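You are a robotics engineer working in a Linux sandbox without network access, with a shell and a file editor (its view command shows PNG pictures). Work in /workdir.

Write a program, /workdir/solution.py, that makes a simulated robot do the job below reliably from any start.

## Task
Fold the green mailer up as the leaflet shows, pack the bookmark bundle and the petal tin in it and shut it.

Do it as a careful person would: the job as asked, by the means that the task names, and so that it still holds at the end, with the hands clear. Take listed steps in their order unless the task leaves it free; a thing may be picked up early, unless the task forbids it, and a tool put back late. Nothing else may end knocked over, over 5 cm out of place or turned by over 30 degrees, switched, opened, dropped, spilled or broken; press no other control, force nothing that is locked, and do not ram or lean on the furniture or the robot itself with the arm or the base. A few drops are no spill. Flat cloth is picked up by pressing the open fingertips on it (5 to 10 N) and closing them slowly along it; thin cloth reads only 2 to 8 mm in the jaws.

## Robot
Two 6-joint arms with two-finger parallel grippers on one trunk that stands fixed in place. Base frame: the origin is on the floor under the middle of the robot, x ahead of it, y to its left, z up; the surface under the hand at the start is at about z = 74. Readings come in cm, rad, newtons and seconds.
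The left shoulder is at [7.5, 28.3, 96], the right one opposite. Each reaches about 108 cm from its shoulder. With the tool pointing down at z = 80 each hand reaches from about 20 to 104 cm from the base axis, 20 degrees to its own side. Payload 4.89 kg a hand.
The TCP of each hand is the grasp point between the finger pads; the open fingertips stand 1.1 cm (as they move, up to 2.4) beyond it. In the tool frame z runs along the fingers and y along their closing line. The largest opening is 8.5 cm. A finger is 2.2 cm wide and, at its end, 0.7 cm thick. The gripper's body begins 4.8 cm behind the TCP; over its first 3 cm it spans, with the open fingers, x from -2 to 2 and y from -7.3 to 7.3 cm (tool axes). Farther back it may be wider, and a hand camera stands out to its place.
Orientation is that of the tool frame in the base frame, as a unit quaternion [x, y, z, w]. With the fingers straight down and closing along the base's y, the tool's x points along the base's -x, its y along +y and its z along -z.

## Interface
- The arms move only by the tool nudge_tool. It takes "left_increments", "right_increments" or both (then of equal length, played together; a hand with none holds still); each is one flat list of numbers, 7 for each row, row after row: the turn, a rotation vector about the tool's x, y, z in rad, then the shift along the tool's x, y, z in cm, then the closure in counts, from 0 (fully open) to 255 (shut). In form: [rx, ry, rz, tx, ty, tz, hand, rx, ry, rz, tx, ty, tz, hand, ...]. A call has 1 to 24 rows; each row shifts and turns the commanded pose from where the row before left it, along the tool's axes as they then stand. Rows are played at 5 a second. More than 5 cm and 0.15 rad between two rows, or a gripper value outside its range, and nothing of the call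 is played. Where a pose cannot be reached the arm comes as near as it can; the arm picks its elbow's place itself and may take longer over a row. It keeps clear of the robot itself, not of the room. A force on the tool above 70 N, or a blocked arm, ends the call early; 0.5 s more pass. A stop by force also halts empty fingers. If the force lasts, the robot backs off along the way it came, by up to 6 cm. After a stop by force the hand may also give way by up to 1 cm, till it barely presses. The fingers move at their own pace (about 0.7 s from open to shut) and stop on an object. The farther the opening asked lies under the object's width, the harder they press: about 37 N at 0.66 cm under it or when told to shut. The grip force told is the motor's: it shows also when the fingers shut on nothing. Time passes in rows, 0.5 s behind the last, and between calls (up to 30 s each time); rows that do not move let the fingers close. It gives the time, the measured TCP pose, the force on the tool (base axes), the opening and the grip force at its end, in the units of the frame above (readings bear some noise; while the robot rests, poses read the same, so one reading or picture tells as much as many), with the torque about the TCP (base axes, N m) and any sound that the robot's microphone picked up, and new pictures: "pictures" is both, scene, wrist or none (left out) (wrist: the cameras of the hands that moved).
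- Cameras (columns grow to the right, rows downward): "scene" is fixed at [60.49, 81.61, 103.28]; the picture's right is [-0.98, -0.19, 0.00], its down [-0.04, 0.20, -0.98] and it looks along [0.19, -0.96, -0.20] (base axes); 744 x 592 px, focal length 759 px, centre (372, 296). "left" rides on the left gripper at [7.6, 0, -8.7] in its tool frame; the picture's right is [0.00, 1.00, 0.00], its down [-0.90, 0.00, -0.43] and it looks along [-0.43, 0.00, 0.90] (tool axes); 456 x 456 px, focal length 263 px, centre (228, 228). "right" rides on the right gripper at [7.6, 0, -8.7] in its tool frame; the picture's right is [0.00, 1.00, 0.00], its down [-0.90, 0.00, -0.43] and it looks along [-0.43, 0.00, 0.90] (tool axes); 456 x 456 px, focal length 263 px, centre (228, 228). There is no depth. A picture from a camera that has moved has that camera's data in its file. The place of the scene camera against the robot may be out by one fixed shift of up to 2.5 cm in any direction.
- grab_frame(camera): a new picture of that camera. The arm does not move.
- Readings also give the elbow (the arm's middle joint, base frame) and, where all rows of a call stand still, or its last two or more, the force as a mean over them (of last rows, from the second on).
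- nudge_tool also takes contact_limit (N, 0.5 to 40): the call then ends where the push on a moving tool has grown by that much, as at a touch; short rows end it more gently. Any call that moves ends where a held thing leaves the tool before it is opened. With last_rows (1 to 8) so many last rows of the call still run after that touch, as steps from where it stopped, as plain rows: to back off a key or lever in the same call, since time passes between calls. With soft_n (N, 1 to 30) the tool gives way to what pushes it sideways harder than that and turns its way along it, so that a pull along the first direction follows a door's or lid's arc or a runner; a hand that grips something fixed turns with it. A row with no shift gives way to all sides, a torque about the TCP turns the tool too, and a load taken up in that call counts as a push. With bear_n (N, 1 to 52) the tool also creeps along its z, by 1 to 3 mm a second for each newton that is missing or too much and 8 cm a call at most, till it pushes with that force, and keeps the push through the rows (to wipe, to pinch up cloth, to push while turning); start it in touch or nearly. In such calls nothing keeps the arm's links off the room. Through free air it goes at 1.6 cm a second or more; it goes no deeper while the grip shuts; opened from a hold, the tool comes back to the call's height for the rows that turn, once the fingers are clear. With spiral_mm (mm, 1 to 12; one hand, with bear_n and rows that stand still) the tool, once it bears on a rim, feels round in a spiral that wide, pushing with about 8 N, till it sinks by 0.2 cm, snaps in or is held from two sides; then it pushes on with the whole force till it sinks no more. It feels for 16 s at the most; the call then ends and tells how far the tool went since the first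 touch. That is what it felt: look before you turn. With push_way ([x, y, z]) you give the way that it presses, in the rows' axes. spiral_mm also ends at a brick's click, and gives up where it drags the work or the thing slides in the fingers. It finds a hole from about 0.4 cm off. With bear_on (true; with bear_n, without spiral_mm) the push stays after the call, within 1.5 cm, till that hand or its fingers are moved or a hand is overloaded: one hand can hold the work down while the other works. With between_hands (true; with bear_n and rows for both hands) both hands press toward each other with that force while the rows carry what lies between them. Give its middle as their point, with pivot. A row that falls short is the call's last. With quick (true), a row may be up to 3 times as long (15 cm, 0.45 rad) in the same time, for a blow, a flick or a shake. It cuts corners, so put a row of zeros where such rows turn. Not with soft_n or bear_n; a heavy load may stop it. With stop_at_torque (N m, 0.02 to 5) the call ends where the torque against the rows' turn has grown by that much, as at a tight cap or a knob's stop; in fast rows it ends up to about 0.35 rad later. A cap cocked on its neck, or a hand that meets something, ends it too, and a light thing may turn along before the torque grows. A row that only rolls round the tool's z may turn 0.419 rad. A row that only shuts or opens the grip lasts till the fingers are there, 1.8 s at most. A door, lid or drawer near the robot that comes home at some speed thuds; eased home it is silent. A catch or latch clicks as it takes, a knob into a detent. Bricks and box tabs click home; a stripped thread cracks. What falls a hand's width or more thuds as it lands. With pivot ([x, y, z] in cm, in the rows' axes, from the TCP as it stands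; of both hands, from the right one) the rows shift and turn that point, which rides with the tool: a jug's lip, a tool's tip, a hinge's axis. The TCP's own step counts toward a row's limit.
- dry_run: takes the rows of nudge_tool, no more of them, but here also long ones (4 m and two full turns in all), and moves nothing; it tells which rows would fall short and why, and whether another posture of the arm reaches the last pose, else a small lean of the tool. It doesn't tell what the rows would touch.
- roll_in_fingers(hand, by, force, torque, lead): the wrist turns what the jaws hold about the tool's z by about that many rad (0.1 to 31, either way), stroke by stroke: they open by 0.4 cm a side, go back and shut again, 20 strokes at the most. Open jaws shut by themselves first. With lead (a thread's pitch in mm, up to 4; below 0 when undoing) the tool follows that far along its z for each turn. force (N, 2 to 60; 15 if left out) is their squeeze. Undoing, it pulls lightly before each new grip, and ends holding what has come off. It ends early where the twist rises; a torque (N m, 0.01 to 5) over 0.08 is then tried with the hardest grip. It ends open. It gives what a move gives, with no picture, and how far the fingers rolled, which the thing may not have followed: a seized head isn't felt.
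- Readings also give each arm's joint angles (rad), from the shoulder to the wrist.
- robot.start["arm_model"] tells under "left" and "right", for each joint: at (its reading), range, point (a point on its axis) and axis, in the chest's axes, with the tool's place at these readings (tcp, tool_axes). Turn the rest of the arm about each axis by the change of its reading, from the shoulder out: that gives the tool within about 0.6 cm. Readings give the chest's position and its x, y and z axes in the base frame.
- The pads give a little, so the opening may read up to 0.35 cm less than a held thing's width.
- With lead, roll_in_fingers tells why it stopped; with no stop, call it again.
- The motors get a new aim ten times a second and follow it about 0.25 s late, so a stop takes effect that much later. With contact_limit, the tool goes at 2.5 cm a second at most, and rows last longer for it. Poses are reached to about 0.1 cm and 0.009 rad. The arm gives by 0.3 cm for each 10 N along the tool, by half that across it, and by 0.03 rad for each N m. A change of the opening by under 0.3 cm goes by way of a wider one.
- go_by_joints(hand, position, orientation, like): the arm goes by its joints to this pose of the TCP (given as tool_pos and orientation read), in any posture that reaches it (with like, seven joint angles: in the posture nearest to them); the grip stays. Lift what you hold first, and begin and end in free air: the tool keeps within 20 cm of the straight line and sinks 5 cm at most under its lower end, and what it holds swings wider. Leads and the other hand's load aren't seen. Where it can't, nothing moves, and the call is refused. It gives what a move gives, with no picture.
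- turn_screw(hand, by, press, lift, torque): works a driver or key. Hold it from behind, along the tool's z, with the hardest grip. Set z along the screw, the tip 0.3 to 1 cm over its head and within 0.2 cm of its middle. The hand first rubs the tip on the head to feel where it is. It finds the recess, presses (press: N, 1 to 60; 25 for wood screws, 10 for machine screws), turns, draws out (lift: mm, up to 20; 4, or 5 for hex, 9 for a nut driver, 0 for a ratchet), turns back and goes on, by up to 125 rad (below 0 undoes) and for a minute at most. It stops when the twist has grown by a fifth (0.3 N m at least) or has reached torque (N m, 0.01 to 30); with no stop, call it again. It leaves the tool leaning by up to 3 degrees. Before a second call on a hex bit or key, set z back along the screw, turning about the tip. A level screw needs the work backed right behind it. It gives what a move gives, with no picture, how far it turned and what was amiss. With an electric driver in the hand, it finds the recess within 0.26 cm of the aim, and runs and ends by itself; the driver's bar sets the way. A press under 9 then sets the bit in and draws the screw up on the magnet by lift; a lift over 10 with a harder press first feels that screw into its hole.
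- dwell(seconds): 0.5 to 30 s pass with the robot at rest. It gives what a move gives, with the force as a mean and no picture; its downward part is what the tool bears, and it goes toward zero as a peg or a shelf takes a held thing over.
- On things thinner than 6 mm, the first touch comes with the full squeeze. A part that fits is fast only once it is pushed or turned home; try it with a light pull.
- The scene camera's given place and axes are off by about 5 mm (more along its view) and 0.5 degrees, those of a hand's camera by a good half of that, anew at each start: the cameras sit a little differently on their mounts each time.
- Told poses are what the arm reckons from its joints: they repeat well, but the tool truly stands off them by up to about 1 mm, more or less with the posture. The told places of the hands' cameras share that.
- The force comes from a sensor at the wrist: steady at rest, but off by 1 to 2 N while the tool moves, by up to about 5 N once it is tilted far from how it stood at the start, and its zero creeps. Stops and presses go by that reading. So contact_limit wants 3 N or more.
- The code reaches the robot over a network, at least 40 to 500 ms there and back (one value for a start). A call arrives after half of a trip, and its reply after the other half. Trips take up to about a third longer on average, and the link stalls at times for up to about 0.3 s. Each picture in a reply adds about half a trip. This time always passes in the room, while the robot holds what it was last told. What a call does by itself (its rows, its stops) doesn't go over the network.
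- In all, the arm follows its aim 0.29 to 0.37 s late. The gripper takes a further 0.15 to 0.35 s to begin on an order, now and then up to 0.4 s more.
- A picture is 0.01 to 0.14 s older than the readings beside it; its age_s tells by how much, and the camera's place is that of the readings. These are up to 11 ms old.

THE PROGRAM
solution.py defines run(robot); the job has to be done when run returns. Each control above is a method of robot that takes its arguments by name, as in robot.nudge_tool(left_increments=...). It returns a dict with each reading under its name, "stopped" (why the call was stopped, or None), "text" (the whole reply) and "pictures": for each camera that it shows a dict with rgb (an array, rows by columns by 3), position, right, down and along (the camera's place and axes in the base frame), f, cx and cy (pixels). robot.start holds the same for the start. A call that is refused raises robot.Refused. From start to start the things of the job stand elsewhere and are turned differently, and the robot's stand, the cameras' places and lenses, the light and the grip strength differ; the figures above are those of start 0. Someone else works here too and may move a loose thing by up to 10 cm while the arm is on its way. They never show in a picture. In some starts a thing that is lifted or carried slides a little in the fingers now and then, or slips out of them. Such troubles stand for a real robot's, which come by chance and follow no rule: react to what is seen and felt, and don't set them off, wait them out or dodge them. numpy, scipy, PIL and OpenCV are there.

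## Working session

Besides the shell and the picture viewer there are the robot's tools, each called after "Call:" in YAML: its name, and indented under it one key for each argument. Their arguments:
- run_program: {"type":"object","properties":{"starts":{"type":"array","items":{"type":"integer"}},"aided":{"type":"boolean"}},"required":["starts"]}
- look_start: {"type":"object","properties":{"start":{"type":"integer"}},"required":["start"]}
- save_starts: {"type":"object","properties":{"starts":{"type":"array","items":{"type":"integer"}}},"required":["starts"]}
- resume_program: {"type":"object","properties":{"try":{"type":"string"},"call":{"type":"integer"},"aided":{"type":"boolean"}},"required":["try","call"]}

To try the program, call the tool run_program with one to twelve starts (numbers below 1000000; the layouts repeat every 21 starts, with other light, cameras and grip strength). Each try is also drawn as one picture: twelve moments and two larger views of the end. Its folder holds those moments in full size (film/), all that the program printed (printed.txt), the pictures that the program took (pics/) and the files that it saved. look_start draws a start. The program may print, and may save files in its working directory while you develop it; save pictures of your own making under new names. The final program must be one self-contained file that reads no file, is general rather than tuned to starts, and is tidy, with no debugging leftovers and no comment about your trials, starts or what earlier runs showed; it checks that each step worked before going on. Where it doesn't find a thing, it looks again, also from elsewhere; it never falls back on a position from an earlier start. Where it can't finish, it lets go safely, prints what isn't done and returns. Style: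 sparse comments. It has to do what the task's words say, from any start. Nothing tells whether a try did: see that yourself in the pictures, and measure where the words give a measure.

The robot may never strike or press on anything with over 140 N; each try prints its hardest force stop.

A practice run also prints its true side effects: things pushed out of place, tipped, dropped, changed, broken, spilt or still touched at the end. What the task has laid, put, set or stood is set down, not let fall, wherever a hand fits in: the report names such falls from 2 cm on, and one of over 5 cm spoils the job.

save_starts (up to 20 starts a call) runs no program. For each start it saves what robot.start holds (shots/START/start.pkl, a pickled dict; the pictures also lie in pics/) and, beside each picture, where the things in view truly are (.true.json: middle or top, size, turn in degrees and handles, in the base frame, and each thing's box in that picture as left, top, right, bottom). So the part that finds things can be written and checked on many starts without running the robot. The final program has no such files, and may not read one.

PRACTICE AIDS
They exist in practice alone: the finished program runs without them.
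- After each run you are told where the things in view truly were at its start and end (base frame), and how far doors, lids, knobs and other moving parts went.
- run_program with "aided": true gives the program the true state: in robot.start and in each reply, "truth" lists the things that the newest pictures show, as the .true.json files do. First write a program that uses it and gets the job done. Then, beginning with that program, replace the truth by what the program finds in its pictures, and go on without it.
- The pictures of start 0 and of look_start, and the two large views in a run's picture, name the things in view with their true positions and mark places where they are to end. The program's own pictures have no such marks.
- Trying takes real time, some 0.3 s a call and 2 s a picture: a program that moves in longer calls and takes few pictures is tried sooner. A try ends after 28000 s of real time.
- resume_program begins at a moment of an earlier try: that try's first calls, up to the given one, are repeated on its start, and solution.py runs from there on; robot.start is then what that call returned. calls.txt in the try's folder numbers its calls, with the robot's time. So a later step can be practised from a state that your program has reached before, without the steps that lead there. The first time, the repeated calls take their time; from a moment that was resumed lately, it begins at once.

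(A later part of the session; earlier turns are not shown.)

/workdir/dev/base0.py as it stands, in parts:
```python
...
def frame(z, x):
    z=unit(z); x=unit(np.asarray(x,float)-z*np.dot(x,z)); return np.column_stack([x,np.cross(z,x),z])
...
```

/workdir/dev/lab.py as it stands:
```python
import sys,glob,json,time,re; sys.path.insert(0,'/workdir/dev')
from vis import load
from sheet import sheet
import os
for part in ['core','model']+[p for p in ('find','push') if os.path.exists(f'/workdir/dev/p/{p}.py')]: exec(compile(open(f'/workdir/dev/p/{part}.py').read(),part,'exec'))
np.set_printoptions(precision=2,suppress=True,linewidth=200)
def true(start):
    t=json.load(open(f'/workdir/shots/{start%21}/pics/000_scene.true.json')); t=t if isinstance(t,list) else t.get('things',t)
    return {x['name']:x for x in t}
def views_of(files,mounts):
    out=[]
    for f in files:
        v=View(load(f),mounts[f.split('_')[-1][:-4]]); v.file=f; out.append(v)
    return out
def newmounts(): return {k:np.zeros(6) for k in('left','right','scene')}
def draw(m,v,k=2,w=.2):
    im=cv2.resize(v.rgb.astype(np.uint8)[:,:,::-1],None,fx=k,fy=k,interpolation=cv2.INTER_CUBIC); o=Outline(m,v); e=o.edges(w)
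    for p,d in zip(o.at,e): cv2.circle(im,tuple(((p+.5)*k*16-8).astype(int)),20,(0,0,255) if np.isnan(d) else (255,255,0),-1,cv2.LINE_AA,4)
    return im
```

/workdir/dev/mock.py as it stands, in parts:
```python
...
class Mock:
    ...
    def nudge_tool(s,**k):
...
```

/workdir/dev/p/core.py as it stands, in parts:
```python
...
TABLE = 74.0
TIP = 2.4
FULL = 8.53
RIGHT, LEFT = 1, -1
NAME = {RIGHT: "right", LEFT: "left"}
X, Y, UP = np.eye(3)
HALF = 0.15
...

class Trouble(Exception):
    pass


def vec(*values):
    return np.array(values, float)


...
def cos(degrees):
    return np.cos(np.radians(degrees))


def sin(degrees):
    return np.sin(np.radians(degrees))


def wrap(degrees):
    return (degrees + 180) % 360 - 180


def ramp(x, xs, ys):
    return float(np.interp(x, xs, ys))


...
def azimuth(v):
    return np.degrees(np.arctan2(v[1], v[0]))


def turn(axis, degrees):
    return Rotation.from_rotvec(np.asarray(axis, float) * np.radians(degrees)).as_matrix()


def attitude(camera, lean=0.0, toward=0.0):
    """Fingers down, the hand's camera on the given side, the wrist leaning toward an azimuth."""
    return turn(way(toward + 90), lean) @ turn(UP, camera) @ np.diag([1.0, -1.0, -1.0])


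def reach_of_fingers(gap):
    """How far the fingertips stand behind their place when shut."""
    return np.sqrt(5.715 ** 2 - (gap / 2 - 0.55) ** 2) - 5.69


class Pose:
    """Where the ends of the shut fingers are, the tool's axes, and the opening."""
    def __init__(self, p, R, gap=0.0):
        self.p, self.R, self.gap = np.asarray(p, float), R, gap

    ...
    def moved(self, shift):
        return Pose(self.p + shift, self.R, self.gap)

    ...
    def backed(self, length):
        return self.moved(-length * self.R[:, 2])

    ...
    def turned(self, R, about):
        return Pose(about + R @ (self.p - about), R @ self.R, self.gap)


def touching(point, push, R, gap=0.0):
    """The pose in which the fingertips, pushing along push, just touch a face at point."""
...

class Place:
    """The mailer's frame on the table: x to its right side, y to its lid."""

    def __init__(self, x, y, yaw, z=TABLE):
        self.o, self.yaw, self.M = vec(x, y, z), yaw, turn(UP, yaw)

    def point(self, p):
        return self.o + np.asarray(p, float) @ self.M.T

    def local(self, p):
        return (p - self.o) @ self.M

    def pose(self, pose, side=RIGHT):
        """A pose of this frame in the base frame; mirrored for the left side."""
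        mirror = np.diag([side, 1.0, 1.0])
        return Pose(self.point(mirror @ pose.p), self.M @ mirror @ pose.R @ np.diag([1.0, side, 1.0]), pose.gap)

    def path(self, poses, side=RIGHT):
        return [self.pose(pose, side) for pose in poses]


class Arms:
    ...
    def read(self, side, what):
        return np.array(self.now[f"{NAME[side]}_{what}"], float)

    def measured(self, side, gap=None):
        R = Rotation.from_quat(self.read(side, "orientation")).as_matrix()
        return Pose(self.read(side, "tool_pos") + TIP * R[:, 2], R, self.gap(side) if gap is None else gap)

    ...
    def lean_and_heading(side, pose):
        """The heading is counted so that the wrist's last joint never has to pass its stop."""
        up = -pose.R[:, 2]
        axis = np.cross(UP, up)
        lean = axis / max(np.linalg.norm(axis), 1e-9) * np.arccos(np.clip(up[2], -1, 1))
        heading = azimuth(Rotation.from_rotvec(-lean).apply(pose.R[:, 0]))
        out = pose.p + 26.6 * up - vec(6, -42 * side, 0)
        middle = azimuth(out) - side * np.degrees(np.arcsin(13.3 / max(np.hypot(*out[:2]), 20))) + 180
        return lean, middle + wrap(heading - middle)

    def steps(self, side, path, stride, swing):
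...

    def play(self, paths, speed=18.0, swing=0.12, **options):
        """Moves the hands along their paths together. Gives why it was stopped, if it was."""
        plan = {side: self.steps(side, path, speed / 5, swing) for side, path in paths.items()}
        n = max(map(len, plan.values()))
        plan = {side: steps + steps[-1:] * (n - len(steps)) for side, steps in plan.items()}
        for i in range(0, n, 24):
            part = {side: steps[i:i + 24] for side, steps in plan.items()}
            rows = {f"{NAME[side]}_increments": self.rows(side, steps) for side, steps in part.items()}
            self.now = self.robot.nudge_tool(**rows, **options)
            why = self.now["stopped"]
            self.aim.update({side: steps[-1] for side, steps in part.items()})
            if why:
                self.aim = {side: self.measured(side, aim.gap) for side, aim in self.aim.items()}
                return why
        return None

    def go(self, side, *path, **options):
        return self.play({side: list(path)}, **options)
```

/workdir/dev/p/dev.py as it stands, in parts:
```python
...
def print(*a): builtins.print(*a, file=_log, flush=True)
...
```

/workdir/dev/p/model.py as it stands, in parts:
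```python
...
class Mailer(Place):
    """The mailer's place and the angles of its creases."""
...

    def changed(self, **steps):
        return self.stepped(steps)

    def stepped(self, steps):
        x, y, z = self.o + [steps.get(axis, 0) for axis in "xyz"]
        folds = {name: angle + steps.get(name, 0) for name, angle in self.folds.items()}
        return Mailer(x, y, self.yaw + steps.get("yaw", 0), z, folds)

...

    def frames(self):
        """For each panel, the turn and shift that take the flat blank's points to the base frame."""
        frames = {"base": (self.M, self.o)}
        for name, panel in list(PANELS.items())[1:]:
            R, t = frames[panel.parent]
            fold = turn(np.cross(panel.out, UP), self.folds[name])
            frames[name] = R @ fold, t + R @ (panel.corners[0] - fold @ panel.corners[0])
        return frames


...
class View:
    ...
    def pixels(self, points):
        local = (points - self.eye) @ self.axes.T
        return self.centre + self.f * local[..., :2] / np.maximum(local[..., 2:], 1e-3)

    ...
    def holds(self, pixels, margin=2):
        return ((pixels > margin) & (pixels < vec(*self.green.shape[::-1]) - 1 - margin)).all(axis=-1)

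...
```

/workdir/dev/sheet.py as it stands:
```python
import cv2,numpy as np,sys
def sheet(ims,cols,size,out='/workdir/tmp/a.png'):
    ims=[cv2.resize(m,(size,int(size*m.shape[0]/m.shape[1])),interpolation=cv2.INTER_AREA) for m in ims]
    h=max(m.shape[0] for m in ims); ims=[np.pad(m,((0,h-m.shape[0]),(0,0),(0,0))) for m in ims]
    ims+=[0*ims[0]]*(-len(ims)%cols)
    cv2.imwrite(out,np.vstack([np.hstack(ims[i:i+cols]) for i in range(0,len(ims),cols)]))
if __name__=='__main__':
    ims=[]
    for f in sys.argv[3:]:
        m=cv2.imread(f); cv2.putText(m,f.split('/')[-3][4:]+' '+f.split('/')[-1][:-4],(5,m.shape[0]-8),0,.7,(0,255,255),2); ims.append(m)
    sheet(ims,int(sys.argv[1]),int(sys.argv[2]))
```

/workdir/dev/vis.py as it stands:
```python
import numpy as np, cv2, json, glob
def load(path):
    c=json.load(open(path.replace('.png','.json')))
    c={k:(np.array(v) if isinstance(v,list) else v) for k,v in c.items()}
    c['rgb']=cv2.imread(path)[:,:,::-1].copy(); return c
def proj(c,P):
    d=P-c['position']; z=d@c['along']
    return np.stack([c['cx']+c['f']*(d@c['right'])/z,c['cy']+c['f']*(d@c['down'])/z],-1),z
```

View /workdir/start0/pics/000_scene.png

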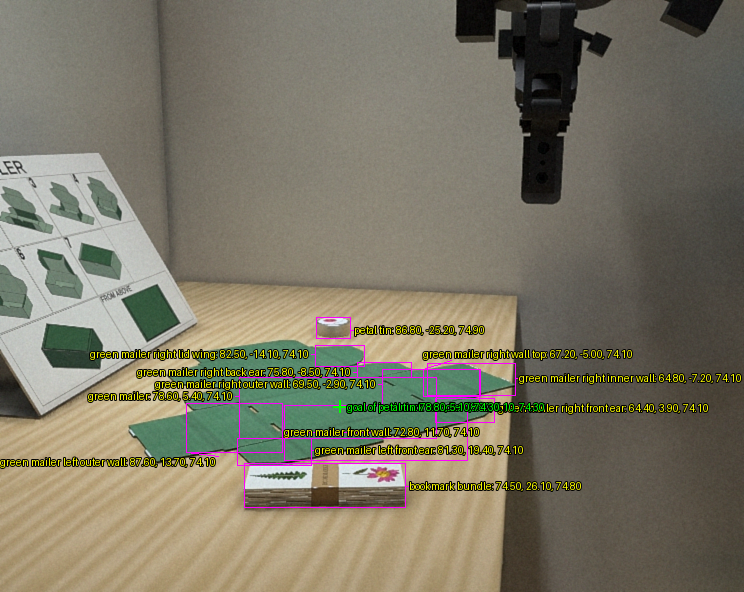

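```bash
cd /workdir; python3 - <<'E'
exec(open('/workdir/dev/lab.py').read())
T=true(4)
for k,v in T.items():
    if 'mailer ' not in k: print(k,{a:b for a,b in v.items() if a!='name'})
print(set(k for s in range(21) for k in true(s) if 'green mailer' not in k))
for s in range(21):
    T=true(s); print(s,[(k[:4],T[k]['yaw']) for k in ('bookmark bundle',)],end=' ')
E
ls runs/035_start4 runs/035_start4/*/ | head -40; grep -h "left the tool\|out of reach" runs/*/log.txt runs/*/*/log.txt 2>/dev/null | sed -E 's/#[0-9]+//' | cut -c1-260 | sort | uniq | head -8
```

```text
green mailer {'centre': [71.0, -3.9, 74.1], 'size': [18.6, 11.3, 0.3], 'yaw': -75.0, 'tilt': 0, 'foot_top_z': [74.0, 74.3], 'box': [367, 364, 459, 402]}
bookmark bundle {'centre': [91.1, 27.3, 74.8], 'size': [13.0, 4.5, 1.7], 'yaw': -129.0, 'tilt': 0, 'foot_top_z': [74.0, 75.7], 'box': [129, 400, 233, 433]}
petal tin {'centre': [95.1, -18.8, 74.9], 'size': [5.2, 5.2, 1.9], 'yaw': -4.0, 'tilt': 0, 'foot_top_z': [74.0, 75.9], 'box': [318, 333, 346, 349]}
{'petal tin', 'bookmark bundle'}
0 [('book', -166.0)] 1 [('book', -32.0)] 2 [('book', -113.0)] 3 [('book', 62.0)] 4 [('book', -129.0)] 5 [('book', 67.0)] 6 [('book', -160.0)] 7 [('book', 56.0)] 8 [('book', -36.0)] 9 [('book', 18.0)] 10 [('book', 116.0)] 11 [('book', -15.0)] 12 [('book', -153.0)] 13 [('book', 1.0)] 14 [('book', 65.0)] 15 [('book', -65.0)] 16 [('book', 2.0)] 17 [('book', 113.0)] 18 [('book', -143.0)] 19 [('book', -77.0)] 20 [('book', 104.0)] runs/035_start4:
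calls.txt
ck_SHUT.json
ck_TK.json
film
film.png
log.txt
pics
printed.txt
solution.py

runs/035_start4/film/:
00_297s.png
01_332s.png
02_338s.png
03_350s.png
04_363s.png
05_368s.png
06_372s.png
07_375s.png
08_378s.png
09_381s.png
10_384s.png
11_390s.png

runs/035_start4/pics/:
240_scene.json
240_scene.png
243_scene.json
243_scene.png
245_scene.json
245_scene.png
247_scene.json
247_scene.png
252_scene.json
252_scene.png
255_scene.json
255_scene.png
257_scene.json
257_scene.png
   NOTE ['left hand out of reach, approached as far as the arm can: row 12 (row 12: joint 3 at its end (1 is at the shoulder); short by 0.5 cm and 0.0 rad)']
   NOTE ['stopped in row 3 (left hand): the held thing left the tool; the commanded pose is now the measured one']
   NOTE ['stopped in row 5 (left hand): the held thing left the tool; the commanded pose is now the measured one']
   NOTE ['stops so far: 1, the hardest at 70 N', 'stopped in row 5 (left hand): the held thing left the tool; the commanded pose is now the measured one']
   NOTE right hand out of reach, approached as far as the arm can: row 1 (row 1: the arm can't take that pose from this posture; short by 0.0 cm and 0.07 rad)
   NOTE right hand out of reach, approached as far as the arm can: row 2 (row 2: joint 3 at its end (1 is at the shoulder); short by 0.3 cm and 0.122 rad)
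   NOTE right hand out of reach, approached as far as the arm can: row 24 (row 24: joint 3 at its end (1 is at the shoulder); short by 0.3 cm and 0.122 rad)
   NOTE stopped in row 4 (left hand): the held thing left the tool; the commanded pose is now the measured one
```

```bash
cd /workdir; python3 - <<'E'
import json,pickle
t=json.load(open('shots/4/pics/000_scene.true.json'))
print(type(t), [x['name'] for x in t] if isinstance(t,list) else t.keys())
t=json.load(open('runs/035_start4/pics/257_scene.json')); print(t.keys())
E
ls start0 start0/pics shots/4 shots/4/pics; grep -ril inside runs/0*/printed.txt runs/0*/log.txt shots/4 start0 2>/dev/null | head; cat runs/035_start4/printed.txt | head -20; ls tmp
```

```text
<class 'dict'> dict_keys(['time_s', 'things'])
dict_keys(['position', 'right', 'down', 'along', 'f', 'cx', 'cy', 'age_s'])
shots/4:
pics
start.pkl

shots/4/pics:
000_left.json
000_left.png
000_left.true.json
000_right.json
000_right.png
000_right.true.json
000_scene.json
000_scene.png
000_scene.true.json

start0:
pics

start0/pics:
000_left.json
000_left.png
000_right.json
000_right.png
000_scene.json
000_scene.png
runs/003_start0/printed.txt
shots/4/pics/000_scene.true.json
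shots/4/pics/000_right.true.json
shots/4/pics/000_left.true.json
a.png
ck_B.json
ck_BOX.json
ck_C.json
ck_E1.json
ck_E2.json
ck_F.json
ck_S1.json
ck_S2.json
ck_SHUT.json
ck_SQ.json
ck_T.json
ck_TK.json
ck_W.json
ck_ears.json
ck_pin.json
ck_up-1.json
ck_up1.json
e.py
log.txt
mos.py
scenes.png
t1.py
t2.py
top.py
```

```bash
cd /workdir; python3 - <<'E'
import json
t=json.load(open('shots/4/pics/000_scene.true.json'))
for x in t['things']:
    if 'nside' in json.dumps(x) or 'goal' in json.dumps(x): print(x)
E
grep -i -o ".\{200\}inside.\{300\}" runs/003_start0/printed.txt | head -3
```

```text
{'name': 'green mailer inside', 'top': [71.4, -3.8, 74.3], 'size': [14.2, 8.6], 'yaw': -75.0}
ilt': 0, 'foot_top_z': [74.0, 74.3]}, {'name': 'bookmark bundle', 'centre': [74.5, 26.1, 74.8], 'size': [13.0, 4.5, 1.7], 'yaw': -166.0, 'tilt': 0, 'foot_top_z': [74.0, 75.7]}, {'name': 'green mailer inside', 'top': [78.8, 5.1, 74.3], 'size': [14.2, 8.6], 'yaw': -137.0}, {'name': 'petal tin', 'centre': [86.8, -25.2, 74.9], 'size': [5.2, 5.2, 1.9], 'yaw': -115.0, 'tilt': 0, 'foot_top_z': [74.0, 75.9]}, {'name': 'green mailer right back ear', 'centre': [75.8, -8.5, 74.1], 'handles': [[74.1, -9.6, 74.1]]
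```

```bash
cd /workdir/dev; cp -r p p_old; python3 - <<'E'
s=open('p/core.py').read()
s=s.replace('''class Trouble(Exception):
    pass
''','''class Trouble(Exception):
    pass


class Stopped(Trouble):
    pass
''')
s=s.replace('''class Place:
    """The mailer's frame on the table: x to its right side, y to its lid."""
''','''def shoulder(side):
    return vec(6, -42 * side, 96)


def spare_reach(side, pose):
    return 89 - np.linalg.norm(pose.backed(26.6).p - shoulder(side))


def viewpoint(target, bearing, lean, distance, gap=0.0):
    """The pose in which the hand's camera sees the target from that side and distance."""
    R = attitude(bearing, lean, bearing)
    return Pose(target - R @ (distance * vec(-0.12, 0, 1) + vec(7.6, 0, -8.7 - TIP)), R, gap)


class Place:
    """A frame on the table. The mailer's has x to its right side and y to its lid."""
''')
s=s.replace("out = pose.p + 26.6 * up - vec(6, -42 * side, 0)","out = pose.backed(26.6).p - shoulder(side)")
s=s.replace('''    def pose(self, pose, side=RIGHT):
        """A pose of this frame in the base frame; mirrored for the left side."""
        mirror = np.diag([side, 1.0, 1.0])
        return Pose(self.point(mirror @ pose.p), self.M @ mirror @ pose.R @ np.diag([1.0, side, 1.0]), pose.gap)

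    def path(self, poses, side=RIGHT):
        return [self.pose(pose, side) for pose in poses]
''','''    def pose(self, pose, side):
        """A pose of this frame in the base frame; mirrored for the left side."""
        mirror = np.diag([side, 1.0, 1.0])
        return Pose(self.point(mirror @ pose.p), self.M @ mirror @ pose.R @ np.diag([1.0, side, 1.0]), pose.gap)

    def toward(self, goal, about=np.zeros(3)):
        """The places on the way to goal, turning about a point of this frame."""
        start, shift, swing = self.point(about), goal.point(about) - self.point(about), wrap(goal.yaw - self.yaw)
        places = []
        for t in np.linspace(0, 1, int(max(np.linalg.norm(shift) / 2, abs(swing) / 5)) + 2):
            yaw = self.yaw + t * swing
            places.append(Place(*(start + t * shift - turn(UP, yaw) @ about)[:2], yaw, self.o[2]))
        return places
''')
s=s.replace("def __init__(self, x, y, yaw, z=TABLE):","def __init__(self, x, y, yaw, z):")
a=s.index('    def play(self')
s=s[:a]+'''    def play(self, paths, speed=18.0, swing=0.12, **options):
        """Moves the hands along their paths together. Gives why it was stopped, if it was."""
        plan = {side: self.steps(side, path, speed / 5, swing) for side, path in paths.items()}
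        n = max(map(len, plan.values()))
        plan = {side: steps + steps[-1:] * (n - len(steps)) for side, steps in plan.items()}
        for i in range(0, n, 24):
            part = {side: steps[i:i + 24] for side, steps in plan.items()}
            rows = {f"{NAME[side]}_increments": self.rows(side, steps) for side, steps in part.items()}
            self.now = self.robot.nudge_tool(**rows, **options)
            why = self.now["stopped"]
            self.aim.update({side: steps[-1] for side, steps in part.items()})
            if why or "out of reach" in self.now["text"]:
                self.aim = {side: self.measured(side, aim.gap) for side, aim in self.aim.items()}
                return why or "out of reach"
        return None

    def move(self, paths, **options):
        """Like play, where nothing should stop the hands. Card may spring out of the fingers."""
        why = self.play(paths, **options)
        if why and "left the tool" in why:
            why = self.play({side: path[-1:] for side, path in paths.items()}, **options)
        if why:
            raise Stopped(why)
'''
open('p/core.py','w').write(s)
s=open('p/model.py').read()
s=s.replace('''    def changed(self, **steps):
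        return self.stepped(steps)

''','')
s=s.replace('''    def frames(self):
        """For each panel, the turn''','''    def moved_to(self, place):
        return Mailer(*place.o[:2], place.yaw, self.o[2], self.folds)

    def frames(self):
        """For each panel, the turn''')
open('p/model.py','w').write(s)
E
cat > p/moves.py <<'E'


FRONT_HINGE, BACK_HINGE, LID_HINGE = vec(0, -5.65, HALF), vec(0, 5.65, HALF), vec(0, 5.95, 5.94)
LID_LENGTH = 10.92
HUB = vec(0, 4.7, 0)
CAGES = [(vec(s * 15.8, -7.35, 0), vec(-s * x, y, 0)) for s in NAME for x, y in ((15.8, 7.35), (9.3, 23.05))]


def sweep(pose_at, start, end, step=8.0):
    return [pose_at(a) for a in np.linspace(start, end, int(abs(end - start) / step) + 2)]


def cage_finger(side, point):
    """Shut fingers with their lowest edge on a point of the table."""
    home = azimuth(shoulder(side) - point)
    R = attitude(home, 30, home)
    return Pose(point - 1.1 * R[:, 0] - 0.08 * UP, R)


# The poses below are the right hand's, in the mailer's frame. The left hand's are their mirror images.

def on_panel(hinge, out, up, angle, r, R):
    """Fingertips behind a panel that has swung from out toward up, r from its hinge."""
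    along, push = out * cos(angle) + up * sin(angle), up * cos(angle) - out * sin(angle)
    return touching(hinge + r * along - HALF * push, push, R)


def base_press():
    return touching(vec(0, 2.5, 2 * HALF), -UP, attitude(0, 30, 30))


def front_push(angle):
    R = attitude(-90, ramp(angle, (0, 140), (45, 20)), -90)
    return on_panel(FRONT_HINGE + 3 * X, -Y, UP, angle, ramp(angle, (0, 140), (5.2, 4.0)), R)


def tow_grip(angle, gap):
    return Pose(FRONT_HINGE + 1.5 * UP, attitude(180), gap).turned(turn(X, 90 - angle), FRONT_HINGE)


def front_grip(angle, gap):
    return Pose(FRONT_HINGE + vec(4.3, 0, 2.0), attitude(0, 25, 0), gap).turned(turn(X, 90 - angle), FRONT_HINGE)


def rolling_press(lean):
    spot = vec(0, -2.4, 2 * HALF)
    return Pose(spot + Y, attitude(-90)).turned(turn(X, lean), spot)


def back_push(angle):
    R = attitude(90, ramp(angle, (10, 50, 90, 138), (45, 65, 50, 30)), 90)
    return on_panel(BACK_HINGE, Y, UP, angle, ramp(angle, (55, 105), (21.0, 8.5)), R)


def back_ear_push(angle):
    wall = ramp(angle, (0, 40, 100, 160), (72, 77, 72, 59))
    R = attitude(0, ramp(angle, (40, 160), (42, 20)), ramp(angle, (0, 50, 160), (12, 0, -70)))
    hinge = BACK_HINGE + vec(9, 1.5 * cos(wall), 1.5 * sin(wall))
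    return on_panel(hinge, X, vec(0, -sin(wall), cos(wall)), angle, 3.5, R)


def front_ear_push(angle, wall=82):
    hinge = FRONT_HINGE + vec(9, -2 * cos(wall), 2 * sin(wall))
    return on_panel(hinge, X, vec(0, sin(wall), cos(wall)), angle, 3.3, attitude(-90, 90 - wall, -90))


def ear_grip(gap):
    return Pose(vec(9.08, 0.95, 0.82), attitude(-90, 28, -90), gap)


def brace(angle, roll):
    """The open hand lies on its side with one finger behind the back wall and the other over the base."""
    R = turn(X, -roll) @ attitude(180, 77, 0)
    corner = R @ vec(-1.1, FULL / 2, reach_of_fingers(FULL))
    return Pose(vec(7.9, 5.76, 3.3) - corner, R, FULL).turned(turn(X, angle - 87), BACK_HINGE)


def flap_push(angle):
    R = turn(X, ramp(angle, (20, 70), (0, 9))) @ attitude(-90, 45, 0)
    return on_panel(vec(9.32, -0.5, HALF), X, UP, angle, 11.0, R)


def roll_push(angle):
    """The inner finger rolls the inner wall over the ears while the outer one stays behind the outer wall."""
    top, lean = min(0.8 * angle, 90), ramp(angle, (45, 90, 135, 170), (45, 25, 10, 0))
    R = attitude(-90, lean, 0)
    along, push = vec(-sin(angle), 0, cos(angle)), vec(-cos(angle), 0, -sin(angle))
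    across = vec(cos(lean), 0, -sin(lean))
    lead = max(0, *(-(thick * across + back * R[:, 2]) @ push for thick, back in ((0.6, 0.05), (1.2, 0.7))))
    edge = vec(9.32 - 0.67 * sin(top), -0.5, 5.96 + 0.67 * cos(top)) + 4.4 * along - (HALF + lead) * push
    gap = max(0.0, (9.47 + ramp(angle, (135, 180), (0.3, 0)) - edge[0]) / cos(lean))
    return Pose(edge + across * gap / 2 - R[:, 2] * reach_of_fingers(gap), turn(X, 9) @ R, gap)


def wall_grip(gap):
    return Pose(vec(8.98, -2.5, 2.2), attitude(-90, 18, -90), gap)


def wall_press():
    R = attitude(0, 15, 0)
    return Pose(vec(9.47, -2.5, 6.15) + 0.5 * R[:, 0], R)


def lid_axes(angle):
    return vec(0, -sin(angle), cos(angle)), vec(0, -cos(angle), -sin(angle))


LID_END = LID_HINGE + LID_LENGTH * lid_axes(-3)[0]


def wing_push(angle):
    along, inward = lid_axes(-3)
    R = attitude(-90, 25, ramp(angle, (0, 60, 170), (15, 0, -80)))
    return on_panel(LID_HINGE + 8.2 * X + 5.8 * along, X, inward, angle, 3.7, R)


def tuck_grip(angle, gap):
    return Pose(LID_END + X + 2 * UP, attitude(0, 20, 0), gap).turned(turn(X, angle - 3), LID_END)


def lid_push(lid, gap=4.1):
    """One finger leads the lid down while the other keeps the tuck bent in."""
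    tuck = ramp(lid, (0, 55, 66, 74, 90), (105, 108, 108, 100, 90))
    lean = ramp(lid, (20, 55, 63, 74, 90), (0, 22, 22, 10, 0))
    down, behind = lid_axes(lid + tuck)
    drop = (HALF * cos(tuck) - HALF + gap * cos(lid - lean)) / sin(tuck)
    front = LID_HINGE + 2 * X + LID_LENGTH * lid_axes(lid)[0] + drop * down - HALF * behind
    R = attitude(0, lean, -90)
    return Pose(front + vec(0, cos(lean), sin(lean)) * gap / 2 - R[:, 2] * reach_of_fingers(gap), R, gap)


def tuck_push(angle):
    end = lid_push(-3)
    tip = end.p - Y * (end.gap / 2 + 0.3)
    return end.moved(LID_END + turn(X, angle - 105) @ (tip - LID_END) - tip)
E
cd ..; python3 - <<'E'
exec(open('/workdir/dev/lab.py').read())
# pink levels by view
for d in sorted(glob.glob('runs/036*')):
    s=int(d.split('start')[1]); TT=true(s); M=newmounts()
    V=views_of([f for f in sorted(glob.glob(d+'/pics/001*.png'))],M)
    for v in V:
        out=[]
        for k in ('bookmark bundle','petal tin'):
            p=v.pixels(np.array(TT[k]['centre'])+[0,0,.9])
            if v.holds(p,10):
                c,r=p.astype(int); out.append((k[:4],round(float(v.pink[max(r-25,0):r+25,max(c-25,0):c+25].max()),2)))
        print(s,v.file[-9:-4],np.percentile(v.pink,[50,90,99,99.9]),out)
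E
```

```text
21 _left [-0.12  0.02  0.07  0.12] [('book', 0.29)]
21 right [-0.12  0.06  0.1   0.17] [('peta', 0.24)]
23 _left [-0.09  0.06  0.12  0.14] []
23 right [-0.1   0.07  0.11  0.19] [('peta', 0.27)]
24 _left [-0.07  0.04  0.1   0.12] [('book', 0.32)]
24 right [-0.11  0.02  0.06  0.13] [('peta', 0.3)]
28 _left [-0.11 -0.05  0.03  0.05] []
28 right [-0.14 -0.02  0.04  0.08] []
29 _left [-0.03  0.11  0.15  0.18] [('book', 0.35)]
29 right [-0.09  0.08  0.15  0.21] [('peta', 0.32)]
31 _left [-0.04  0.05  0.09  0.12] [('book', 0.27)]
31 right [-0.1   0.03  0.07  0.14] []
37 _left [-0.07  0.04  0.06  0.1 ] [('book', 0.05)]
37 right [-0.06  0.05  0.09  0.14] []
38 _left [-0.1   0.01  0.07  0.09] []
38 right [-0.09 -0.    0.04  0.12] []
```

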